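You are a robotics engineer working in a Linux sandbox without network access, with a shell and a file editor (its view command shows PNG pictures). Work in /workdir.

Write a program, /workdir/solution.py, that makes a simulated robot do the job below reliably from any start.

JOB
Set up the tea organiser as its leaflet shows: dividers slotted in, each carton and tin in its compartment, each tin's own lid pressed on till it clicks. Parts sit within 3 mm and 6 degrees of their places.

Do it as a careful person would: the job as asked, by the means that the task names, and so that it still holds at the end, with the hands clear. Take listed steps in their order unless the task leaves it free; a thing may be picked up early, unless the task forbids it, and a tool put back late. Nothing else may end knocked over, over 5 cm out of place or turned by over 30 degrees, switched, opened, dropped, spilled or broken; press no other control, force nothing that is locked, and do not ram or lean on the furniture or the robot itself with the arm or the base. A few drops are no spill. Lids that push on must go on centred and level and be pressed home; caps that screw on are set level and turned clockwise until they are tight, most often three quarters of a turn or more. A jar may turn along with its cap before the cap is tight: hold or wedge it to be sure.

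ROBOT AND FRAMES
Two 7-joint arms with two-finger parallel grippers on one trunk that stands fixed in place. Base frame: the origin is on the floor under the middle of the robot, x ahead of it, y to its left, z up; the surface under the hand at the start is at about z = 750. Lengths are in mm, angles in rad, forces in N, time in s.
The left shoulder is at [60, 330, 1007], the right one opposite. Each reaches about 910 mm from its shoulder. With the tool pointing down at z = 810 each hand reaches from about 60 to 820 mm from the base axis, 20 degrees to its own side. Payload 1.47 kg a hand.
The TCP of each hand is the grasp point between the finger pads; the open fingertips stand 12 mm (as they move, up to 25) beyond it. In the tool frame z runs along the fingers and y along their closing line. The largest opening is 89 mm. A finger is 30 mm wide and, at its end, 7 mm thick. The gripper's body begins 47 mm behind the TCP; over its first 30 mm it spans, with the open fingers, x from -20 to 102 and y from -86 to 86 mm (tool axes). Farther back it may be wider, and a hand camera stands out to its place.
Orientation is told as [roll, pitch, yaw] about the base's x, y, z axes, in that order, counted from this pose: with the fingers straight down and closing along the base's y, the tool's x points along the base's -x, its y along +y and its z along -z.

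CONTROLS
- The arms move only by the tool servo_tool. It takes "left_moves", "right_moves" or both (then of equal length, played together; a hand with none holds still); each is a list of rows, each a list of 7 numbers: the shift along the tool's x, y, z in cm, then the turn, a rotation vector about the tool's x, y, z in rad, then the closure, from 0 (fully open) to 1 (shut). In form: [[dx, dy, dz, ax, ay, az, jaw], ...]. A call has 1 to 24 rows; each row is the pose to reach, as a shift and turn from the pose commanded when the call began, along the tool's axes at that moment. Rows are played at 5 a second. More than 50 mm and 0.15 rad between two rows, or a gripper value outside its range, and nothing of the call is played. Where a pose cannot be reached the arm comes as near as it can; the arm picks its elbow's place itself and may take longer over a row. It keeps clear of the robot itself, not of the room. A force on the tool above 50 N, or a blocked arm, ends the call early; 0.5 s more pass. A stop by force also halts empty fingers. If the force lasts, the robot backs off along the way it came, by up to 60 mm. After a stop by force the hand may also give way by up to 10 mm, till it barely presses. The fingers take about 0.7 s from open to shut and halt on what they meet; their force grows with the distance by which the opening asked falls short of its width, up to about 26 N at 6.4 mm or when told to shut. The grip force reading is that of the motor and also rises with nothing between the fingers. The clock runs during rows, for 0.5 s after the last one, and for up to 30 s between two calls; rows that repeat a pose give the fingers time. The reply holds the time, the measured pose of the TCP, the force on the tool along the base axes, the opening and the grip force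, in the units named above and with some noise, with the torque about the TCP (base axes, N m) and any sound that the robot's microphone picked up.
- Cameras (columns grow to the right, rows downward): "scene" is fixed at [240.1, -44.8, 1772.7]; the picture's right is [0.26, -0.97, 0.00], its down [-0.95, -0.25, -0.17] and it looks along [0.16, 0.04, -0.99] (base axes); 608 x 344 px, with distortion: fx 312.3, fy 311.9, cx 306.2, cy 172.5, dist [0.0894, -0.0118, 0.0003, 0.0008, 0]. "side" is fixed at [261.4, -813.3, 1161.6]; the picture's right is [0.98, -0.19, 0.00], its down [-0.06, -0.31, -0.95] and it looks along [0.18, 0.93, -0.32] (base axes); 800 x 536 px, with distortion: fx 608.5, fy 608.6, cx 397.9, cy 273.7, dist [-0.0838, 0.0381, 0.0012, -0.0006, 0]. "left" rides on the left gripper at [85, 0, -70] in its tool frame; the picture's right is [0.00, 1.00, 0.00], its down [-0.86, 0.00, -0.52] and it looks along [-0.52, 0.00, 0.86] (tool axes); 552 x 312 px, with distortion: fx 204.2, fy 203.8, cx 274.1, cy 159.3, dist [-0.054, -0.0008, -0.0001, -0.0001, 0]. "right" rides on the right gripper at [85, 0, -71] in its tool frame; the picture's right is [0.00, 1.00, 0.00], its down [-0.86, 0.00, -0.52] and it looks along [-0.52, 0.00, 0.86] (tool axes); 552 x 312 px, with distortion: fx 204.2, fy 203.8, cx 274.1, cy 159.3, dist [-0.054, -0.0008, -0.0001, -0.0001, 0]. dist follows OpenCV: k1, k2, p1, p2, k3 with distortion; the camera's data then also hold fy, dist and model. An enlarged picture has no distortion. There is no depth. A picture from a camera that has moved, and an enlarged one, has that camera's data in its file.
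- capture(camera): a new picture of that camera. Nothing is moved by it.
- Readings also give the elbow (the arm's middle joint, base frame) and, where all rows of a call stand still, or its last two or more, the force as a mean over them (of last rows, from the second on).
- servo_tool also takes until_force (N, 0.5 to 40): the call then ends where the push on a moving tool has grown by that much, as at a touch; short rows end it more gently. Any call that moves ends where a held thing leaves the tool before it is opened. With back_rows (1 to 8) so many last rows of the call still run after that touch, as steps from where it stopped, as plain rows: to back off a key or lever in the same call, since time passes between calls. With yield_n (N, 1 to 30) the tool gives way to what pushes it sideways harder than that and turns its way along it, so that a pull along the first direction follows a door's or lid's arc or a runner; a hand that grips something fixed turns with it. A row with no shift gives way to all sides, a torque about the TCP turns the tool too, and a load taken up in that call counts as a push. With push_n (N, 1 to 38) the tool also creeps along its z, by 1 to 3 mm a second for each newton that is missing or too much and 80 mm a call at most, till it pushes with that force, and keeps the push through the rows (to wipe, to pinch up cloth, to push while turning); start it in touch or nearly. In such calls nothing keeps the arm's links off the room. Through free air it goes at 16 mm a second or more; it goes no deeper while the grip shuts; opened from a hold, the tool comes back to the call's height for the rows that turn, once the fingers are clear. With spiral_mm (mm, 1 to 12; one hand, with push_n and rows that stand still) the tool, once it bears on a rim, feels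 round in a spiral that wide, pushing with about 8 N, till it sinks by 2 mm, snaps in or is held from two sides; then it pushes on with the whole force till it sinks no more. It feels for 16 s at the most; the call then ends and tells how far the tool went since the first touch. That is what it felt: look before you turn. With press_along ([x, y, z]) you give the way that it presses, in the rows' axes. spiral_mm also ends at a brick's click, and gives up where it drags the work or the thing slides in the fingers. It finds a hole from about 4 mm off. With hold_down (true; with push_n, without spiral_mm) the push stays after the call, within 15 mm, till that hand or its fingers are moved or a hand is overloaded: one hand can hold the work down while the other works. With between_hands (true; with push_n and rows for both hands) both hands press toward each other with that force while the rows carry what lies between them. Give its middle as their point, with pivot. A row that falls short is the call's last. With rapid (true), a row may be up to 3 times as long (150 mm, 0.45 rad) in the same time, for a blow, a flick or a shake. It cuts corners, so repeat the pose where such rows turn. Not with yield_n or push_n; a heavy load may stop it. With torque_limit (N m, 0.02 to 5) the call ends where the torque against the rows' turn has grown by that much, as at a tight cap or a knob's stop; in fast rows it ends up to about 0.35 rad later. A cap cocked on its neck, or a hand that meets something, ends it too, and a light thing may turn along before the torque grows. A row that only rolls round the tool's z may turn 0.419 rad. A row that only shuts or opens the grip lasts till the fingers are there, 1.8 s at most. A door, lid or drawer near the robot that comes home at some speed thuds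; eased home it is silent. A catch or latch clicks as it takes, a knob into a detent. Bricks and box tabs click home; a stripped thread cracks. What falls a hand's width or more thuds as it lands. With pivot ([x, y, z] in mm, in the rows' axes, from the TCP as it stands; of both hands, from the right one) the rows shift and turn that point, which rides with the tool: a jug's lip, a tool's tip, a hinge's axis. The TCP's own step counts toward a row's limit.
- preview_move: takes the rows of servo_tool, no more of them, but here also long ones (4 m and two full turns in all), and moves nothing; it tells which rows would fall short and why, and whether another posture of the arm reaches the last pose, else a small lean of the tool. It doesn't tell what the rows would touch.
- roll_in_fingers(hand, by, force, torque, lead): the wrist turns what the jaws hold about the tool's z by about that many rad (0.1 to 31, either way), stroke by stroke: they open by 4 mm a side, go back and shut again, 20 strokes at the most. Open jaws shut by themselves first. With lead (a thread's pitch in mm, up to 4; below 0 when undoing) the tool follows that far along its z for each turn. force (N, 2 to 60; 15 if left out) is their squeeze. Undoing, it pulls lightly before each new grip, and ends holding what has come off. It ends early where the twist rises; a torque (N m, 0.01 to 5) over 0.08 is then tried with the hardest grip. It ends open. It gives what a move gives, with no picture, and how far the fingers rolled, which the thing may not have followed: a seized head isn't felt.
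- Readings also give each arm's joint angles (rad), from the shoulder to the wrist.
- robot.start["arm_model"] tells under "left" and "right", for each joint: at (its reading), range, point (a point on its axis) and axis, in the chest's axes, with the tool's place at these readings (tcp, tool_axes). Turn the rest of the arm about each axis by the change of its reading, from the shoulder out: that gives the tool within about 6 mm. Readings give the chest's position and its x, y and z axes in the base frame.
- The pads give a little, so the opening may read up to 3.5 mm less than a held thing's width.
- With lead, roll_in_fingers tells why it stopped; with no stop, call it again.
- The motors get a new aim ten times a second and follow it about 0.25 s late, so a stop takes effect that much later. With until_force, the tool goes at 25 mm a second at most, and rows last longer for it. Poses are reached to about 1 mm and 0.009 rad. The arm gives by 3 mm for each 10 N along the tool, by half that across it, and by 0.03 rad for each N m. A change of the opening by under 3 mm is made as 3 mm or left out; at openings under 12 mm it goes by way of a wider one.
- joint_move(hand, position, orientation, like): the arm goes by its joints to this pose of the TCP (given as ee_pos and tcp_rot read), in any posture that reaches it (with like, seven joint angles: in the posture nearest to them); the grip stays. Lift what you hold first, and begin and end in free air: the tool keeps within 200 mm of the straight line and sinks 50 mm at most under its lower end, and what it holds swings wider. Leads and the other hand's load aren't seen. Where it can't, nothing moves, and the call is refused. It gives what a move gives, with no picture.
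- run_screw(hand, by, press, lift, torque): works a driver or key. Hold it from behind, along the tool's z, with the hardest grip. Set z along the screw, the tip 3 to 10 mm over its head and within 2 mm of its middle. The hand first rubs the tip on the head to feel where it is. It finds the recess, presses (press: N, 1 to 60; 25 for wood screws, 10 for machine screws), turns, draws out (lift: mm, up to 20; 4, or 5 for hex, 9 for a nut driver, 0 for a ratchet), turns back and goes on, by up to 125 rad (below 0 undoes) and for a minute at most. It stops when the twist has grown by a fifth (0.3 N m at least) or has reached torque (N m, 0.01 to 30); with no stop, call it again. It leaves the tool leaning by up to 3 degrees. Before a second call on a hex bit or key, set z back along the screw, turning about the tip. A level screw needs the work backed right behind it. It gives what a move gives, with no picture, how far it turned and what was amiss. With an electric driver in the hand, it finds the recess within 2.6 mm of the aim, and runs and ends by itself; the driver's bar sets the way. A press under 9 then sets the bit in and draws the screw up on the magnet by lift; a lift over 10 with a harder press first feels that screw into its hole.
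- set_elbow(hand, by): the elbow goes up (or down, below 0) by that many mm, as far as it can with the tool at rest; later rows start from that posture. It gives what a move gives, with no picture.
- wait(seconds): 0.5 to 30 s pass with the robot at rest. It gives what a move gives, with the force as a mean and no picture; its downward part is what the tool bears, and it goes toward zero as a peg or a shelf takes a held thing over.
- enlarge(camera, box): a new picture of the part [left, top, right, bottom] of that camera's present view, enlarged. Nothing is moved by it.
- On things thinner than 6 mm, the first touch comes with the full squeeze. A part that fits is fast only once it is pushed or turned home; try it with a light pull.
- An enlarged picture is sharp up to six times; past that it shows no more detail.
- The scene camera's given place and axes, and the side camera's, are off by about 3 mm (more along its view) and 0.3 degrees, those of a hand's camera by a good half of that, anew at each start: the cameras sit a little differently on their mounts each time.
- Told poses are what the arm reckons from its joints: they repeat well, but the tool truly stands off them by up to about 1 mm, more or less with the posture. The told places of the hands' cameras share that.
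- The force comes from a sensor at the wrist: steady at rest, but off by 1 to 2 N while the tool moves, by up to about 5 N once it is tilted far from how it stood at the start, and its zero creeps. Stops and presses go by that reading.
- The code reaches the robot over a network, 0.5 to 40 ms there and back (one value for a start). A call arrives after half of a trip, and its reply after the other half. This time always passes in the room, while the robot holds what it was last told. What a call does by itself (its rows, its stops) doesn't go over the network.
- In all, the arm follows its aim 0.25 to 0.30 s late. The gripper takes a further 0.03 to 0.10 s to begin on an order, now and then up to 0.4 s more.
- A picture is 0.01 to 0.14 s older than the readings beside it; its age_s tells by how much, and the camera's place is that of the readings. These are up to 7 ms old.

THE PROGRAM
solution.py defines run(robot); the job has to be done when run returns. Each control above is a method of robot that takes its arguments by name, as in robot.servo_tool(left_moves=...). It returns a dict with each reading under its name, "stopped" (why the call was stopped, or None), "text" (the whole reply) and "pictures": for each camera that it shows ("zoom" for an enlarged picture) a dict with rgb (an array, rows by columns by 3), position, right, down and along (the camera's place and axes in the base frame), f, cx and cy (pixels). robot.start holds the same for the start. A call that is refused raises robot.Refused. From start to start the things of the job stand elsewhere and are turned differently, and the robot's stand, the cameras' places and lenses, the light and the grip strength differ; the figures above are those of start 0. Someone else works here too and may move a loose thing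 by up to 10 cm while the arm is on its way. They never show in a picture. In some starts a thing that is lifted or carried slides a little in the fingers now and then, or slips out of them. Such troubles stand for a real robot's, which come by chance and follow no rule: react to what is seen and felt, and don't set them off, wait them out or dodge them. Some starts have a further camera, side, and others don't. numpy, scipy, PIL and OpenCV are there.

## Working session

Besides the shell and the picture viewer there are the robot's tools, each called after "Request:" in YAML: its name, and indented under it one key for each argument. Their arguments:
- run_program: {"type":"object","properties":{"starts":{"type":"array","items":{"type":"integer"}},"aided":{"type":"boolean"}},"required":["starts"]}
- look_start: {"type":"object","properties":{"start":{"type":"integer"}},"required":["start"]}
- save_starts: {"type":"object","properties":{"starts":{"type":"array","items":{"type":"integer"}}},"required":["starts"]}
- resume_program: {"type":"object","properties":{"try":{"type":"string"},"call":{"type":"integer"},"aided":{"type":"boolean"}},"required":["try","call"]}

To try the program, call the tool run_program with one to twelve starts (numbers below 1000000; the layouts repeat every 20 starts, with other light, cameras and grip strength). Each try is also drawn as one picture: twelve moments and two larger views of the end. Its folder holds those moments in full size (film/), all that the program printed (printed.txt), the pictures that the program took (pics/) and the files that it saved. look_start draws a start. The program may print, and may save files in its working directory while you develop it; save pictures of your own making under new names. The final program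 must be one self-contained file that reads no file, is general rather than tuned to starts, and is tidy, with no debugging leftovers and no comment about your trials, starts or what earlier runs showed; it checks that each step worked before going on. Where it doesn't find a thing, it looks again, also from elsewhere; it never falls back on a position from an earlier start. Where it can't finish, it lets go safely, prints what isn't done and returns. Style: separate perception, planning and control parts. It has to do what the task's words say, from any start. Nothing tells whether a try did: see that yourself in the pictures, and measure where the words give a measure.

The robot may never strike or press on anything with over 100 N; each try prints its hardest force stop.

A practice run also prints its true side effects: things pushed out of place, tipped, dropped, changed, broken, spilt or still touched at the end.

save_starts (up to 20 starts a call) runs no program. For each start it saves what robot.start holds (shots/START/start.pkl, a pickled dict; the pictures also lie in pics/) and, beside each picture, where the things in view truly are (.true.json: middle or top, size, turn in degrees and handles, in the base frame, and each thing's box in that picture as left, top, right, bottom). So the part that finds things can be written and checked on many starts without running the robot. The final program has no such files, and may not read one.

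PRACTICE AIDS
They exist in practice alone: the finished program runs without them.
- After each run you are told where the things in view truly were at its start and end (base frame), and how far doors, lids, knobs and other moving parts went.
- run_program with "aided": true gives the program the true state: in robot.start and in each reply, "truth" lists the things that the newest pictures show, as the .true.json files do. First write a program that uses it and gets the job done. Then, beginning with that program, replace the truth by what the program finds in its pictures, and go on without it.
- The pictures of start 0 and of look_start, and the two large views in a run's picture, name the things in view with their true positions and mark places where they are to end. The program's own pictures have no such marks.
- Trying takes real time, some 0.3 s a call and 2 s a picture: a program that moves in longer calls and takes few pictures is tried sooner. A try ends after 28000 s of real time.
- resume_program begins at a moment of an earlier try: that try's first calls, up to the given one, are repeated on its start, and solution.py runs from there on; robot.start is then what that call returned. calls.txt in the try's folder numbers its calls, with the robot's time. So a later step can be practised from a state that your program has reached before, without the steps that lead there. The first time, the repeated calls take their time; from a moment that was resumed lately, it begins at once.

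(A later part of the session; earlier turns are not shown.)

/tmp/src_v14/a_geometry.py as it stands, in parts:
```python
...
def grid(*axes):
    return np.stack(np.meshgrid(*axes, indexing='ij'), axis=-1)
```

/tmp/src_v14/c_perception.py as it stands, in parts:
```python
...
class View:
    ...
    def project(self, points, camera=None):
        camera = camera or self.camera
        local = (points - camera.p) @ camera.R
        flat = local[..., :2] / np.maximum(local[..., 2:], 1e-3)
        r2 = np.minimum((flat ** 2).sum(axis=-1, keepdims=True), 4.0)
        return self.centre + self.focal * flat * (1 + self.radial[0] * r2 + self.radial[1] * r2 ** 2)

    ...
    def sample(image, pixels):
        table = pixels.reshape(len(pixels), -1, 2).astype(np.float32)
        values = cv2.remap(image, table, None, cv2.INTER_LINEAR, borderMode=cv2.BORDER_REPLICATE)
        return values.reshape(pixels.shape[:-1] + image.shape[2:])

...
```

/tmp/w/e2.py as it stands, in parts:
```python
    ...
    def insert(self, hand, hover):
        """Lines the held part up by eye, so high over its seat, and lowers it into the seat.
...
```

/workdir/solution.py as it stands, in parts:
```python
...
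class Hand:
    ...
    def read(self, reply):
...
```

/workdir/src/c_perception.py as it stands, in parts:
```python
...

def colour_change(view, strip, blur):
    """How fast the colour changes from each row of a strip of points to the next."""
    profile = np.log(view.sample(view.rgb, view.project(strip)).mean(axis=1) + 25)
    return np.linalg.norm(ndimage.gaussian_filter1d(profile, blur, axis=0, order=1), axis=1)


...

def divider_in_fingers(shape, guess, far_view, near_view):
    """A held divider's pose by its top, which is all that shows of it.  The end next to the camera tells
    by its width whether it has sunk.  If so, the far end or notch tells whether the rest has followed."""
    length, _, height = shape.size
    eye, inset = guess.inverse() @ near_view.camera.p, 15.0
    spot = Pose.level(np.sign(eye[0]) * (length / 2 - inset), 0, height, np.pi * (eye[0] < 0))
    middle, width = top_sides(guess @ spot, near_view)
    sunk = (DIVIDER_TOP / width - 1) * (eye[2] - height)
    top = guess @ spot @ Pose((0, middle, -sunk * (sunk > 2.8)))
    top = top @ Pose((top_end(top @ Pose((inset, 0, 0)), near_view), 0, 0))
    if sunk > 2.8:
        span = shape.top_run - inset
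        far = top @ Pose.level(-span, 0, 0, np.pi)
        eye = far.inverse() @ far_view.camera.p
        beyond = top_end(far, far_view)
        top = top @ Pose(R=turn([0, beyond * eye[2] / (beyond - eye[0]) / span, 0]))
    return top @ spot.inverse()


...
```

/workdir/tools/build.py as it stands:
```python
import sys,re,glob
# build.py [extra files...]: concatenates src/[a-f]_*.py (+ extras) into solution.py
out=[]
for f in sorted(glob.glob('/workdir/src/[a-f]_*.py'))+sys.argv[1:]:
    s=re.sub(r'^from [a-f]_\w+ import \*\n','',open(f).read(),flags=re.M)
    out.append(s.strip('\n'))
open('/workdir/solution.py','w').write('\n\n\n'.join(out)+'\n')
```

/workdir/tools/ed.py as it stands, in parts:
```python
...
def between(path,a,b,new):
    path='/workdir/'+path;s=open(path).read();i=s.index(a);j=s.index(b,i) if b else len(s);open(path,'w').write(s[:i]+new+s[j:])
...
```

```bash
cd /workdir && cat /tmp/t_ends2.py; echo ------; cat tools/t_held.py; echo -----; cat tools/ed.py; ls tools
```

```text
import sys;sys.path.insert(0,'/tmp')
from t_ends import *
SD=(abs(ACROSS)>=3.5)&(abs(ACROSS)<=5.5)
def mk(lo,hi,f=0.5):
    def new(p):
        a,b=prof(p,C),prof(p,SD);c=chg(a);own=np.minimum(c,chg(a-b))
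        least=np.clip(f*own.max(),lo,hi);pk=(c==ndimage.maximum_filter1d(c,9))&(c>least)
        return ALONG[pk.argmax()] if pk.any() else 0.0
    return new
o=np.array([old(d['patch']) for d in D]);x0=np.array([d['x0'] for d in D]);lv=np.array([d['sunk']<=2.8 for d in D]);med=np.median(o+x0)
for lo,hi in((0.005,0.015),(0.007,0.015),(0.007,0.02),(0.007,0.03),(0.01,0.015)):
    n=np.array([mk(lo,hi)(d['patch']) for d in D]);df=np.where(abs(n-o)>0.35)[0]
    print(lo,hi,[(int(i),round(float(o[i]),1),round(float(n[i]),1)) for i in df])
new=mk(0.007,0.02);n=np.array([new(d['patch']) for d in D])
idx=list(np.where((abs(n-o)>0.35)|(abs(o+x0-med)>1.5))[0]);print(len(idx),[(int(i),D[i]['run'],D[i]['call']) for i in idx]);show(idx[:48],(old,new))
------
import sys,pickle
sys.path.insert(0,'tools')
from logs import *
def mk(d):
    v=View.__new__(View);v.__dict__.update(d);v._cache={}
    v.told=Pose(*d['told']);v.camera=Pose(*d['camera']);v.rgb=d['rgb'].astype(np.float32)
    v.blockers=[Solid(*b) for b in d['blockers']];v.tool=Pose(*d['tool']);return v
S=Scene();shapes={'long divider':S.of_kind('divider')[0].shape,'short divider':S.of_kind('divider')[1].shape}
def cases():
    for run,a,b,t in pickle.load(open('/tmp/w/held.pkl','rb')):
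        vs=[mk(a),mk(b)];sh=shapes[t['name']];tool=vs[0].tool
        yield run,vs,sh,tool,tool@Pose(*a['load']),t
def report(fn,show=lambda r:False):
    rows=[]
    for run,vs,sh,tool,guess,t in cases():
        fit=fn(sh,guess,tool,vs)
        c=fit.pose@sh.middle;e=c-t['centre'];ax=tool.R[:,0]
        near=fit.pose.R[:,0]*np.sign(fit.pose.R[:,0]@ax);pitch=-np.degrees(near[2])
        tt=np.degrees((t['foot_top_z'][1]-t['foot_top_z'][0]-36)/sh.size[0])
        r=(e@ax,e[2],pitch,tt,t['tilt'],fit.support,sh.size[0]);rows.append(r)
        if show(r): print(run,vs[1].call,t['name'][:5],'ex %.1f ez %.1f pitch %.1f true %.1f (%d) s %.2f'%r[:6])
    R=np.array(rows)
    for L in (196,131):
        m=(R[:,6]==L)&(R[:,4]==0)
        print(L,'level n',m.sum(),'mean',R[m,:6].mean(0).round(2),'sd',R[m,:6].std(0).round(2),'max',abs(R[m,:3]).max(0).round(1))
    return R
if __name__=='__main__':
    report(locate_held,lambda r:r[4]>=2 or abs(r[0])>2 or abs(r[1])>2 or abs(abs(r[2])-r[3])>1.2)
-----
def sub(path,old,new,cnt=1):
    path='/workdir/'+path;s=open(path).read();assert s.count(old)>=1,(path,old);open(path,'w').write(s.replace(old,new,cnt))
def between(path,a,b,new):
    path='/workdir/'+path;s=open(path).read();i=s.index(a);j=s.index(b,i) if b else len(s);open(path,'w').write(s[:i]+new+s[j:])
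A,B,C,D,E,F=['src/'+n+'.py' for n in('a_geometry','b_models','c_perception','d_planning','e_control','f_job')];X='tools/x_debug.py'
build.py
data.py
divs.py
ed.py
explib.py
grade.py
joints.py
logs.py
mont.py
probe_truth.py
rs.sh
t_any.py
t_cases.py
t_drag.py
t_drag2.py
t_dragview.py
t_find.py
t_find2.py
t_find3.py
t_held.py
t_held_collect.py
t_plan.py
t_plan2.py
t_plan3.py
t_search.py
t_survey.py
t_survey2.py
t_tones.py
tr.sh
x_adjust.py
x_adjust2.py
x_collect.py
x_debug.py
x_drop.py
x_hem.py
x_liddrop.py
x_motion.py
x_press.py
x_press2.py
x_probe.py
x_restore.py
x_short.py
```

```bash
cd /workdir && python3 tools/t_held.py > /tmp/held_old.txt 2>&1; python3 - <<'EOF'
import sys;sys.path.insert(0,'tools')
from ed import *
between(C,'def colour_change','def divider_in_fingers','''def colour_profile(view, strip):
    """The mean colour of each row of a strip of points, on a logarithmic scale."""
    return np.log(view.sample(view.rgb, view.project(strip)).mean(axis=1) + 25)


def colour_change(profile, blur):
    """How fast the colour changes from each row of a profile to the next."""
    return np.linalg.norm(ndimage.gaussian_filter1d(profile, blur, axis=0, order=1), axis=1)


def top_sides(top, view):
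    """The middle and the width of a divider's top, which runs along the x axis of the pose."""
    across = np.arange(-6, 6, 0.025)
    strip = top @ grid(np.arange(-7, 7, 0.15), across, [0.0])[:, :, 0].swapaxes(0, 1)
    change = colour_change(colour_profile(view, strip), 3)
    pairs = np.outer(change, change) * (abs(across - across[:, None] - 4.6) < 0.8)
    first, second = across[list(np.unravel_index(pairs.argmax(), pairs.shape))]
    return (first + second) / 2, second - first


def top_end(top, view):
    """Where along the x axis of the pose a divider's top breaks off.  Edges that run on to both sides of
    it belong to the background and do not tell how strong the end's own edge must be."""
    along, aside = np.arange(-13, 20, 0.1), np.linspace(3.5, 5.5, 9)
    on, beside = (colour_profile(view, top @ grid(along, across, [0.0])[:, :, 0])
                  for across in (np.linspace(-1.5, 1.5, 13), np.r_[-aside, aside]))
    change = colour_change(on, 5)
    least = np.clip(0.5 * np.minimum(change, colour_change(on - beside, 5)).max(), 0.007, 0.015)
    peaks = (change == ndimage.maximum_filter1d(change, 9)) & (change > least)
    return along[peaks.argmax()] if peaks.any() else 0.0


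''')
EOF
python3 tools/build.py && python3 tools/t_held.py > /tmp/held_new.txt 2>&1; diff /tmp/held_old.txt /tmp/held_new.txt; tail -3 /tmp/held_new.txt; head -20 tools/logs.py; cat /tmp/t_ends.py
```

```text
1d0
< 022_start15 61 long  ex 2.4 ez -0.1 pitch 0.1 true 0.0 (0) s 0.97
4c3
< 023_start12 101 short ex -0.4 ez -0.1 pitch 4.1 true 3.1 (3) s 0.89
---
> 023_start12 101 short ex -0.4 ez -0.8 pitch 3.4 true 3.1 (3) s 1.00
45c44
< 196 level n 108 mean [ 0.35 -0.13  0.01  0.1   0.    0.98] sd [0.67 0.46 0.19 0.14 0.   0.05] max [2.6 1.5 1.6]
---
> 196 level n 108 mean [ 0.31 -0.13  0.01  0.1   0.    0.98] sd [0.61 0.46 0.19 0.14 0.   0.05] max [2.6 1.5 1.6]
034_start42 115 short ex 0.1 ez -0.4 pitch 2.0 true 2.2 (2) s 1.00
196 level n 108 mean [ 0.31 -0.13  0.01  0.1   0.    0.98] sd [0.61 0.46 0.19 0.14 0.   0.05] max [2.6 1.5 1.6]
131 level n 198 mean [-0.04 -0.07  0.03  0.11  0.    0.98] sd [0.59 0.52 0.16 0.19 0.   0.05] max [2.7 3.5 1.2]
import sys,pickle,numpy as np,cv2
sys.path.insert(0,'/workdir/src')
from c_perception import *
np.set_printoptions(precision=3,suppress=True,linewidth=200)
def load(path):
    L,T=pickle.load(open(path,'rb'));V=[]
    for d in L:
        v=View.__new__(View);v.__dict__.update(d);v._cache={}
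        v.told=Pose(*d['told']);v.camera=Pose(*d['camera']) if 'camera' in d else v.told;v.rgb=d['rgb'].astype(np.float32)
        v.blockers=[Solid(*b) for b in d['blockers']]
        if 'tool' in d:v.tool=Pose(*d['tool'])
        V.append(v)
    return V,T
def tpose(t): return Pose.level(*t['centre'][:2],t['foot_top_z'][0],np.radians(t['yaw']))
def th(T,n): return [t for t in T if t['name']==n][0]
def img(v,sc=1):
    im=np.ascontiguousarray(v.rgb.astype(np.uint8)[...,::-1])
    return cv2.resize(im,None,fx=sc,fy=sc,interpolation=cv2.INTER_CUBIC) if sc!=1 else im
def dots(im,px,sc=1,col=(0,255,255),r=1):
    for p in px.reshape(-1,2):
import pickle,numpy as np,cv2
from scipy import ndimage
ALONG=np.arange(-13,20,0.1);ACROSS=np.arange(-8,8.01,0.25)
D=pickle.load(open('/tmp/ends.pkl','rb'))
def prof(p,m): return np.log(p[:,m].mean(axis=1)+25)
def chg(x,blur=5): return np.linalg.norm(ndimage.gaussian_filter1d(x,blur,axis=0,order=1),axis=1)
C=abs(ACROSS)<=1.5
def old(p):
    c=chg(prof(p,C));least=np.clip(0.5*c.max(),0.01,0.015);pk=(c==ndimage.maximum_filter1d(c,9))&(c>least)
    return ALONG[pk.argmax()] if pk.any() else 0.0
def show(idx,fns,out='/tmp/v/m.png'):
    ims=[]
    for i in idx:
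        im=cv2.resize(np.clip(D[i]['patch']*1.5,0,255).astype(np.uint8)[::-1,:,::-1],(110,330),interpolation=cv2.INTER_CUBIC).copy()
        for k,f in enumerate(fns):
            y=int(330-(f(D[i]['patch'])+13)*10);cv2.line(im,(k*90,y),(k*90+20,y),((0,0,255),(0,255,0))[k],1)
        cv2.putText(im,str(i),(2,325),0,0.45,(255,255,0),1);ims.append(im)
    while len(ims)%12: ims.append(0*ims[0])
    cv2.imwrite(out,np.vstack([np.hstack(ims[i:i+12]) for i in range(0,len(ims),12)]))
if __name__=='__main__':
    e=np.array([old(d['patch'])+d['x0'] for d in D]);lv=np.array([d['sunk']<=2.8 for d in D])
    print(len(D),lv.sum(),np.histogram(e[lv]-np.median(e),[-20,-5,-3,-2,-1.2,-0.6,0,0.6,1.2,2,3,5,30])[0])
    inner=[];at=[]
    for d in D:
        c=chg(prof(d['patch'],C));k=np.searchsorted(ALONG,old(d['patch'])-1e-6);inner.append(c[:max(1,k-15)].max());at.append(c[k])
    print('inner',np.percentile(inner,[50,90,97,99,100]).round(4),'at',np.percentile(at,[0,1,3,10,50]).round(4))
```

```bash
cd /workdir && cat /tmp/held_new.txt; awk 'length>110' solution.py | wc -l; wc -l solution.py
```

```text
023_start12 85 short ex 0.1 ez -0.7 pitch 3.3 true 3.1 (3) s 1.00
023_start12 89 short ex 0.0 ez -0.2 pitch 3.1 true 3.1 (3) s 1.00
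023_start12 101 short ex -0.4 ez -0.8 pitch 3.4 true 3.1 (3) s 1.00
023_start12 105 short ex 0.0 ez -0.5 pitch 3.2 true 3.5 (3) s 0.82
023_start18 92 short ex -2.7 ez -3.5 pitch 1.2 true 0.0 (0) s 1.00
023_start18 119 short ex -2.4 ez -2.1 pitch 0.1 true 0.0 (0) s 1.00
023_start18 123 short ex -2.5 ez -2.1 pitch 0.1 true 0.0 (0) s 1.00
023_start9 59 long  ex 2.1 ez -1.4 pitch -0.1 true 0.3 (0) s 0.98
023_start9 134 short ex -1.3 ez -1.0 pitch 3.6 true 3.5 (3) s 1.00
023_start9 139 short ex -0.8 ez -0.7 pitch 2.9 true 3.1 (3) s 1.00
023_start9 148 short ex -1.5 ez -1.1 pitch 3.9 true 3.5 (3) s 1.00
023_start9 152 short ex -1.4 ez -1.1 pitch 3.5 true 3.5 (3) s 1.00
024_start0 93 long  ex 0.8 ez 3.0 pitch 0.1 true 1.2 (1) s 0.88
024_start0 97 long  ex 0.7 ez 2.7 pitch 0.1 true 1.2 (1) s 1.00
024_start0 110 long  ex 0.7 ez 2.5 pitch -0.3 true 1.2 (1) s 1.00
024_start0 114 long  ex 0.7 ez 2.9 pitch -0.3 true 1.2 (1) s 1.00
024_start0 249 short ex 0.6 ez 0.1 pitch 2.5 true 2.6 (3) s 1.00
024_start0 253 short ex 0.4 ez -0.3 pitch 2.2 true 2.2 (2) s 1.00
024_start2 108 long  ex 2.5 ez -0.4 pitch -0.1 true 0.0 (0) s 0.85
024_start2 113 long  ex 2.6 ez -0.2 pitch -0.1 true 0.0 (0) s 0.91
024_start2 128 long  ex 3.6 ez -12.9 pitch -0.3 true 9.9 (10) s 0.64
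024_start2 132 long  ex 3.9 ez -11.9 pitch -0.5 true 9.9 (10) s 0.65
027_start0 115 short ex 1.0 ez -0.5 pitch 2.5 true 2.6 (3) s 1.00
027_start0 120 short ex 0.3 ez 0.6 pitch 2.4 true 2.6 (3) s 1.00
027_start0 127 short ex 0.8 ez 0.3 pitch 2.9 true 3.1 (3) s 1.00
027_start0 132 short ex 1.1 ez 0.7 pitch 2.8 true 3.1 (3) s 1.00
027_start1 90 short ex -0.1 ez -0.9 pitch 2.3 true 1.7 (2) s 1.00
027_start1 94 short ex -0.2 ez -0.4 pitch 2.1 true 1.7 (2) s 1.00
028_start23 125 short ex -1.2 ez -2.0 pitch 1.6 true 0.4 (2) s 1.00
028_start23 129 short ex -0.7 ez -0.2 pitch 0.1 true 0.4 (2) s 1.00
028_start30 141 short ex -0.5 ez 1.1 pitch 0.7 true 2.2 (2) s 0.85
028_start30 146 short ex -0.0 ez 1.2 pitch 0.8 true 1.7 (2) s 1.00
028_start31 57 long  ex -0.7 ez -1.2 pitch 1.6 true 0.0 (0) s 1.00
030_start30 137 short ex -0.2 ez 2.5 pitch 0.4 true 0.9 (1) s 0.97
030_start30 141 short ex -0.4 ez 2.8 pitch 0.4 true 0.9 (1) s 0.83
032_start38 91 short ex -0.7 ez -2.8 pitch 0.8 true 0.0 (1) s 1.00
033_start42 118 short ex 0.5 ez 1.2 pitch 2.8 true 3.1 (3) s 1.00
033_start42 122 short ex 0.1 ez 1.2 pitch 2.5 true 3.1 (3) s 1.00
033_start42 130 short ex -0.3 ez 1.6 pitch 2.9 true 3.9 (4) s 1.00
034_start12 156 short ex -0.5 ez 3.6 pitch -0.1 true 3.9 (4) s 1.00
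034_start12 178 short ex -1.0 ez 3.1 pitch 0.2 true 4.4 (5) s 0.83
034_start12 183 short ex -0.3 ez 2.5 pitch 0.2 true 4.4 (5) s 0.97
034_start42 115 short ex 0.1 ez -0.4 pitch 2.0 true 2.2 (2) s 1.00
196 level n 108 mean [ 0.31 -0.13  0.01  0.1   0.    0.98] sd [0.61 0.46 0.19 0.14 0.   0.05] max [2.6 1.5 1.6]
131 level n 198 mean [-0.04 -0.07  0.03  0.11  0.    0.98] sd [0.59 0.52 0.16 0.19 0.   0.05] max [2.7 3.5 1.2]
0
2414 solution.py
```

```bash
cd /workdir && cat src/f_job.py
```

```text
from e_control import *
# ======================================================================================
# The job
# ======================================================================================

MOVES_PER_PART = 24
STAND_LEEWAY = 46.0           # how far the stand may be shifted in all
HOVER = {'divider': RIM - FLOOR + 3.0, 'lid': TRANSIT - TABLE - FLOOR - LID_SEAT}


def hover(part):
    """How high over its seat a part is lined up."""
    return UP * HOVER.get(part.kind, RIM - FLOOR + 10.0)


def around(part, margin):
    return part.pose @ part.shape.corners(margin)


class Job:
    def __init__(self, robot):
        self.robot, self.scene = robot, Scene()
        self.hands = [Hand(robot, 'right'), Hand(robot, 'left')]
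        self.arms = [hand.arm for hand in self.hands]
        self.plan = None          # by which the part in hand was taken
        self.failed = []          # the tool poses of grips that did not work
        self.moves, self.searches = Counter(), Counter()      # how many each part has taken
        self.stand_moved = 0.0    # how far the hands have shifted the stand

    def hand_of(self, arm):
        return self.hands[self.arms.index(arm)]

    def other(self, hand):
        return self.hands[1 - self.hands.index(hand)]

    def loaded_hand(self):
        return next((hand for hand in self.hands if hand.part), None)

    def hand_for(self, arm):
        """The hand of that arm, once the other one is out of its way."""
        hand = self.hand_of(arm)
        self.other(hand).park()
        return hand

    def hand_near(self, point):
        """The hand that holds a part, else the one that is best placed to look at the point."""
        def effort(hand):
            return np.linalg.norm(point - hand.arm.shoulder) + 150 * hand.parked - 1000 * bool(hand.part)

        return self.hand_for(min(self.hands, key=effort).arm)

    # ---- The first look at the table ----------------------------------------------------

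    def overview(self):
        """Views of the whole table, by camera: from the scene's, and from two places for each hand."""
        for hand in self.hands:
            hand.park()
        whole = View(self.robot.start['pictures']['scene'])
        box = frame_around(whole, whole.project(grid((210, 760), (-360, 330), [TABLE + 30]).reshape(-1, 3)))
        views = {None: [View(self.robot.enlarge(camera='scene', box=box)['pictures']['zoom'])]}
        for hand in self.hands:
            side, views[hand] = hand.arm.side, []
            self.hand_for(hand.arm)
            for x, y, yaw in ((470, 270, -np.pi / 2), (275, 110, 0.0)):
                hand.travel(tool_pose(x, y * side, 1060, yaw * side))
                views[hand].append(hand.look())
        for hand, taken in views.items():
            for view in taken:
                view.table_tone = view.measure_table_tone()
            if hand:
                hand.table_tone = taken[-1].table_tone
        return views

    def calibrate(self, hand):
        """Looks at the organiser from its four sides, which corrects the camera's mounting."""
        organiser = self.scene.organiser
        self.hand_for(hand.arm)
        yaws = organiser.pose.yaw + np.arange(4) * np.pi / 2
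        poses = [hand.arm.nearest_pose(tool_pose(*organiser.pose.p[:2], TABLE + 175, yaw) @ (40, 0, 0), yaw)
                 for yaw in yaws]
        views = []
        for pose in sorted(poses, key=hand.arm.spin, reverse=hand.arm.spin(hand.aim) > 0):
            hand.travel(pose)
            hand.move(pose)
            views.append(hand.look(around(organiser, 4)))
        correction, fit = calibrate(organiser.shape, organiser.pose, views, ())
        if fit.support < 0.8:
            raise Setback('the organiser is not where it was seen')
        hand.correction, organiser.pose = correction, fit.pose.levelled(TABLE)
        return views

    def hunt(self, part, views):
        """Searches the views for a part, and adds views from all over the table till it shows."""
        lookouts = [(arm, np.array([x, y * arm.side, TABLE]))
                    for x, y in ((640, 150), (380, 260)) for arm in self.arms]
        while not self.scene.find(part, views):
            if not lookouts:
                raise Setback(f'the {part.name} was not found')
            arm, point = lookouts.pop(0)
            views += self.look_around(self.hand_for(arm), point)

    def confirm(self, part, views):
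        """Searches on till a look from close by bears out where the part was found."""
        for _ in range(3):
            close_views = self.look_around(self.hand_near(part.pose.p), part.pose.p)
            if self.scene.sight(part, close_views):
                return
            views += close_views
            self.hunt(part, views)
        raise Setback(f'the {part.name} was not found')

    def survey(self):
        """Finds all parts and whatever else stands on the table."""
        scene = self.scene
        for part in scene.parts:
            part.pose = None
        taken = self.overview()
        views = sum(taken.values(), [])
        scene.find_table(views)
        self.hunt(scene.organiser, views)
        close_views = []
        for hand in self.hands[::-1]:
            close_views += self.calibrate(hand)
            for view in taken[hand]:
                view.camera = view.told.nudged(hand.correction)
        align(taken[None][0], scene.organiser)
        standing = scene.of_kind('stand', 'lid', 'tin', 'carton')
        for part in sorted(standing, key=lambda part: part.colour == 'white'):
            self.hunt(part, views)
            if part.colour == 'white':            # so is much else, such as cups and leaflets
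                self.confirm(part, views)
        scene.find_dividers(views)
        if not scene.find_front(views + close_views):
            raise Setback('the name plate was not found')
        scene.map_clutter(views)

    # ---- Keeping track of the parts -----------------------------------------------------

    @staticmethod
    def look_around(hand, point, half_width=150, turned=0.0):
        """Views of the table around the point, from three sides."""
        frame = point * (1, 1, 0) + grid(*[(-half_width, half_width)] * 2, [TABLE + 30]).reshape(-1, 3)
        if not hand.part:
            hand.rise(HIGH)
            hand.set_opening(FULL_OPENING)
        views = []
        for spin in np.array([2.1, 0.0, -2.1]) * np.sign(hand.arm.spin(hand.aim) or 1):
            hand.travel(hand.arm.lookout(point, spin + turned))
            views.append(hand.look(frame))
        return views

    def look_for(self, part):
        """Finds a part that has been moved or has fallen near its last place, each time from other sides.
        If it is not there, views of the whole table tell where to look next."""
        scene, point = self.scene, part.pose @ part.shape.middle
        turned = (0.0, 0.6, -0.6)[self.searches[part] % 3]
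        self.searches[part] += 1
        views, area = self.look_around(self.hand_near(point), point, 150, turned), point[:2] + [[-130], [130]]
        if not scene.refind(part, views, area):
            scene.refind(part, views + sum(self.overview().values(), []), WORK_AREA, least_support=0.0)
            raise Setback('it was not found')
        part.doubted = False
        scene.recheck(scene.known(part, scene.organiser), views, area)

    def watch(self, hand, part):
        """Takes a close look at a part, which has to be about where it is expected."""
        expected, view = around(part, 0), hand.look(around(part, 10))
        if not self.scene.sight(part, [view]) or np.linalg.norm(around(part, 0) - expected, axis=1).max() > 6:
            part.doubted = True
            raise Setback('it is not where it was seen')
        return view

    def check(self, hand, part):
        """Sees how a part sits in the organiser.  With both seen from one spot, the arm's error drops out."""
        organiser = self.scene.organiser
        self.scene.sight(organiser, [hand.look(around(organiser, 5))])
        part.doubted = not self.scene.sight(part, [hand.look(around(part, 8))])

    def read_tin(self, hand, tin):
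        """Looks at the tin's wall from one side after another till an end of its label shows."""
        views = []
        while not tin.label_read:
            views.append(self.watch(hand, tin))
            yaw, certain = read_label(tin.pose, views, self.scene.solids(tin))
            tin.pose, tin.label_read = Pose.level(*tin.pose.p, yaw), certain or len(views) > 4
            if not tin.label_read:
                rays = [(view.camera.p - tin.pose.p)[:2] for view in views]
                sides = [hand.arm.nearest_pose(tin.pose.p, yaw + np.pi / 2 + end)
                         for end in (-LABEL_SPAN, LABEL_SPAN)]
                hand.travel(min(sides, key=lambda pose: max(pose.R[:2, 0] @ ray for ray in rays)))

    def inspect(self, parts):
        """Looks at the organiser from all round, and at those of the parts that others do not hide."""
        organiser = self.scene.organiser
        views = self.look_around(self.hand_near(organiser.pose.p), organiser.pose.p, 110)
        if not self.scene.sight(organiser, views):
            self.look_for(organiser)
        filled = any(part.kind == 'carton' for part in parts)
        for part in parts:
            if part.pose and not (part.kind == 'divider' and filled):
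                part.doubted = not self.scene.sight(part, views)

    # ---- Taking an upright part to its place --------------------------------------------

    def reach_for(self, part, plan, start):
        """Brings the plan's hand high over the start of its way to the part."""
        hand = self.hand_for(plan.arm)
        hand.travel(start)
        if not hand.near(start.at_height(hand.pose.p[2]), 10.0):
            self.failed.append(part.pose @ plan.grip)
            raise Setback(f'the {hand.name} hand does not get there')
        return hand

    def take(self, hand, part, plan):
        if part.kind == 'divider':
            hand.tare()
        try:
            hand.grasp(part, part.pose, plan)
        except Setback:
            part.doubted = True
            self.failed.append(part.pose @ plan.grip)
            raise
        self.plan, part.pose, part.holder = plan, None, None
        for each in self.hands:
            each.clicked = False
        if part.kind == 'divider' and not hand.lift_free():
            self.let_go(hand)
            raise Setback('it is stuck')

    def heard_click(self):
        """Whether something has clicked since a part was last taken."""
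        return any(hand.clicked for hand in self.hands)

    def let_go(self, hand):
        """Opens the hand and lifts it clear.  Where its part has come to rest has yet to be seen."""
        part = hand.part
        part.pose, part.doubted = hand.release(self.plan.width), True
        hand.rise(hand.safe_height(hand.aim))

    @staticmethod
    def measure_load(hand):
        """Finds the held part in the fingers."""
        shape, held = hand.part.shape, hand.pose @ hand.load
        if shape.kind == 'divider':
            ends = grid((-100, -15), (-8, 8), (5, 9)), grid((60, 100), (-12, 12), (5, 9))
            frames = [hand.pose @ end.reshape(-1, 3) for end in ends]
        else:
            frames = [held @ shape.corners(8)]
        if shape.kind == 'carton':
            shape = squeezed(shape, hand.load.R[1], hand.width)
        fit = locate_held(shape, held, hand.pose, [hand.look(frame, at_load=True) for frame in frames])
        if fit.support > 0.5:
            hand.load = hand.pose.inverse() @ fit.pose

    def seat_pose(self, hand):
        """The pose of the tool with its part in the seat."""
        return hand.part.home.pose @ self.plan.seat @ hand.load.inverse()

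    def sighted_seat_pose(self, hand):
        """The same, after a new look at the part's home."""
        home = hand.part.home
        if not self.scene.sight(home, [hand.look(around(home, 5))]):
            self.look_for(home)
            raise Setback(f'the {home.name} is not where it was seen')
        return self.seat_pose(hand)

    def bring_over(self, hand):
        """Carries the held part to just over its home, and sees how it lies in the fingers by then."""
        above = hover(hand.part)
        hand.carry(self.seat_pose(hand).shifted(above), self.scene)
        self.measure_load(hand)
        goal = self.sighted_seat_pose(hand).shifted(above)
        if hand.pose.p[2] > goal.p[2] + 8:
            hand.steer(lambda: hand.pose.twist_to(goal.at_height(hand.pose.p[2])), 1.0)
            if hand.lower(goal.p[2]):
                raise Setback('it met something on the way down')
            self.measure_load(hand)

    def put(self, hand, nearly_there=False):
        """Lines the held part up by eye and lowers it into its seat.  Returns how high it stays.
        A lid stops just short, or it might click before it is home."""
        part = hand.part
        if nearly_there:
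            hand.steer(lambda: hand.pose.twist_to(self.seat_pose(hand).shifted(10 * UP)), 0.5, 26.0)
        else:
            self.bring_over(hand)
            hand.steer(lambda: hand.pose.twist_to(self.sighted_seat_pose(hand).shifted(hover(part))),
                       {'divider': 0.25, 'lid': 0.45}.get(part.kind, 0.7), part.shape.size[0] / 2)
        seated = self.seat_pose(hand).p[2]
        if part.kind == 'divider':
            hand.sink(seated)
        elif not hand.lower(seated + 10, 10 if part.kind == 'lid' else None):
            hand.lower(seated + (1.5 if part.kind == 'lid' else -8), 6, 3.0)
        height = hand.pose.p[2] - seated
        if (height > 8 and hand.lift_free()) if part.kind == 'divider' else height > 4:
            raise Setback('it does not go in')
        return height

    @staticmethod
    def point_at(hand, part, room):
        """Brings the shut fingers down to the middle of the part's top, from at least so high over it.
        Returns the tool's height at which they touch the part if it is in its seat."""
        top = part.pose.p[2] + part.shape.size[2] + fingertip(0)
        hand.rise(top + room)
        hand.set_opening(0)
        hand.move(tool_pose(*part.pose.p[:2], hand.aim.p[2], hand.aim.yaw))
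        hand.lower(top + 1.5, 10, 3.0)
        return top

    def press_lid(self, hand, lid):
        """Presses on the lid, harder each time, till it has clicked."""
        self.point_at(hand, lid, 12)
        for force in (26, 33, 40):
            hand.push(force)
            if self.heard_click():
                self.scene.close(lid)
                return

    def press_divider(self, hand, divider, height):
        """Presses down a divider that was let go so high over its seat, and feels whether it is home."""
        top = self.point_at(hand, divider, height + 12)
        hand.push(15)
        if hand.pose.p[2] > top + 2:
            divider.holder = None
            raise Setback('it sticks in its grooves')

    def move_to_seat(self, hand, part, plan):
        """Picks the part up and leaves it in its seat.  If it is nearly there, it is not lifted out."""
        inside = part.holder is self.scene.organiser
        hand.set_opening(plan.opening)
        hand.lower((part.pose @ plan.grip).p[2] + GRIP_DEPTH[part.kind] + 10)
        self.watch(hand, part)
        self.take(hand, part, plan)
        try:
            height = self.put(hand, inside and hand.near(self.seat_pose(hand), 20))
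        except Setback:
            if not hand.holding or (part.kind == 'lid' and not part.home.done):
                raise
            height = self.put(hand)
        hand.release(plan.width)
        part.pose, part.holder, part.doubted = part.home.pose @ plan.seat, part.home, True
        if part.kind == 'divider' and height > 2:
            self.press_divider(hand, part, height)

    def bring_home(self, part, plan):
        hand = self.reach_for(part, plan, part.pose @ plan.grip)
        if part.label_unknown:
            return self.read_tin(hand, part)
        if part.holder is self.scene.organiser:
            self.check(hand, part)
        else:
            self.watch(hand, part)
        if part.doubted or (part.done and part.at_home(1.6, 0.06)):
            return
        if not (part.kind == 'lid' and part.holder is part.home and self.heard_click()):
            self.move_to_seat(hand, part, plan)
        if part.kind == 'lid':
            self.press_lid(hand, part)
        hand.rise(HIGH)
        hand.set_opening(FULL_OPENING)
        self.check(hand, part if part.pose else part.home)

    # ---- Standing up a part that has fallen ---------------------------------------------

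    def slide(self, part, shift):
        """Draws a part along by the shift, and sees how far it came.  Returns whether there was a way."""
        if shift is None or not (plan := plan_drag(self.scene, part, shift, self.arms)):
            return False
        arm, start = plan
        hand = self.hand_for(arm)
        hand.travel(start)
        hand.drag(start.p[2], shift)
        self.scene.move(part, part.pose.shifted(shift))
        self.look_for(part)
        return True

    def open_up(self, part):
        """Makes room for the fingers round a part: slides it out, or else the stand a little way off."""
        stand, before = self.scene.stand, self.scene.stand.pose.p
        if self.slide(part, way_out(self.scene, part, self.arms)):
            return
        try:
            if not self.slide(stand, way_aside(self.scene, part, STAND_LEEWAY - self.stand_moved)):
                raise Setback('the fingers cannot get at it')
        finally:
            self.stand_moved += np.linalg.norm(stand.pose.p - before)

    def rescue(self, part):
        """Takes a part however it lies, or first makes that possible."""
        plan = plan_rescue(self.scene, part, self.arms, self.failed)
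        part.doubted = True
        if plan is None:
            return self.open_up(part)
        start = (part.pose @ plan.grip).backed(45)
        hand = self.reach_for(part, plan, start)
        hand.set_opening(plan.opening)
        if hand.lower(start.p[2]):
            self.failed.append(part.pose @ plan.grip)
            raise Setback('the hand met something on the way down')
        self.take(hand, part, plan)

    def hand_over(self, giver, taker):
        """Passes the held part to the other hand, which grips it from the part's top."""
        plan, offers = plan_handover(giver.part.shape, self.plan, taker.arm)
        giver.rise(giver.safe_height(giver.aim))
        taker.set_opening(plan.opening)
        for offer in offers:
            waiting = {giver: (offer @ self.plan.grip).backed(90), taker: (offer @ plan.grip).backed(90)}
            if all(hand.swing_to(pose) for hand, pose in waiting.items()):
                break
        else:
            raise Setback('the hands cannot meet')
        try:
            giver.move(offer @ self.plan.grip)
            taker.move((offer @ plan.grip).backed(40))
            taker.grasp(giver.part, giver.pose @ giver.load, plan)
            giver.release(self.plan.width, APPROACH_GAP)
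            self.plan = plan
        finally:
            empty = taker if giver.part else giver
            empty.move(waiting[empty])

    def set_down(self, hand):
        """Puts the held part on a free spot of the table, upright if the grip allows."""
        goal = plan_set_down(self.scene, hand.part, self.plan, hand.pose)
        if goal is None:
            raise Setback('there is no room to set it down')
        hand.carry(goal, self.scene)
        if not hand.lower(goal.p[2] + 12):
            hand.lower(goal.p[2] - 6, 8, 5.0)
        self.let_go(hand)

    def put_aside(self, hand):
        """Sets the held part down, by way of the other hand if only that can stand it up.
        A carton would not bear the squeeze of two hands: it is laid down for a better grip."""
        if hand.part.kind != 'carton' and not stands_up(self.plan.grip, self.plan.width):
            with suppress(Setback):
                self.hand_over(hand, self.other(hand))
            hand = self.hand_for(self.plan.arm)
            hand.travel(hand.arm.pose_at(MEETING, 0.0))
        self.set_down(hand)

    # ---- The order of work --------------------------------------------------------------

    def make_room(self, part):
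        """Takes the tallest carton out again, if the part next to it is too far off to stay as it is."""
        part.hemmed_in = True
        if not part.done:
            tallest = max(self.scene.of_kind('carton'), key=lambda carton: carton.shape.size[2])
            self.rescue(tallest if tallest.holder is part.holder else part)

    def next_move(self, part):
        """Does what the part needs next."""
        hand = self.loaded_hand()
        if hand and not hand.holding:
            self.let_go(hand)
        elif hand:
            self.put_aside(hand)
        elif part.doubted:
            self.look_for(part)
        elif part.upright and (plan := plan_move(self.scene, part, self.arms, self.failed)):
            self.bring_home(part, plan)
        elif part.holder is self.scene.organiser:
            self.make_room(part)
        else:
            self.rescue(part)

    def finish(self, parts):
        """Works on the parts in their order till all are done.  Before all else it clears up doubts,
        and closes a tin that has its lid lying on it.  Returns whether it had to take hold of any."""
        def urgency(part):
            return part.doubted, part.kind == 'lid' and part.holder is part.home

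        trouble, last_plan = 'it does not stay in its place', self.plan
        while not all(part.done for part in parts):
            part = max((part for part in parts if not part.done), key=urgency)
            self.moves[part] += 1
            if self.moves[part] > MOVES_PER_PART:
                raise Setback(f'{part.name}: {trouble}')
            try:
                self.next_move(part)
            except Setback as setback:
                trouble = setback
        return self.plan is not last_plan

    def work(self):
        try:
            self.survey()
        except Setback:
            self.survey()
        parts = []
        for step in self.scene.steps:
            parts += step
            while self.finish(parts):
                self.inspect(parts)

    def stand_back(self):
        """Puts down whatever is still held, and takes the hands out of the way."""
        for hand in sorted(self.hands, key=lambda hand: hand.part is None):
            with suppress(Setback):
                if hand.holding:
                    self.set_down(hand)
            with suppress(Setback):
                if hand.holding:
                    hand.lower(TABLE)
            with suppress(Setback):
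                if hand.part:
                    self.let_go(hand)
                hand.park()


def run(robot):
    job = Job(robot)
    try:
        job.work()
    except Setback as setback:
        left = [part.name for step in job.scene.steps for part in step if not part.done]
        print(f'Stopped ({setback}). Not done: {", ".join(left) or "the last check"}.')
    job.stand_back()
```

```bash
cd /workdir && rm -rf /tmp/src_v15 && cp -r src /tmp/src_v15 && cp solution.py /tmp/solution_final_v15.py && md5sum solution.py && python3 -c "import ast;ast.parse(open('solution.py').read())" && grep -n "print(\|open(\|truth\|pickle" solution.py
```

```text
121f708d28e5a42a38245f2da02daa32  solution.py
2413:        print(f'Stopped ({setback}). Not done: {", ".join(left) or "the last check"}.')
```

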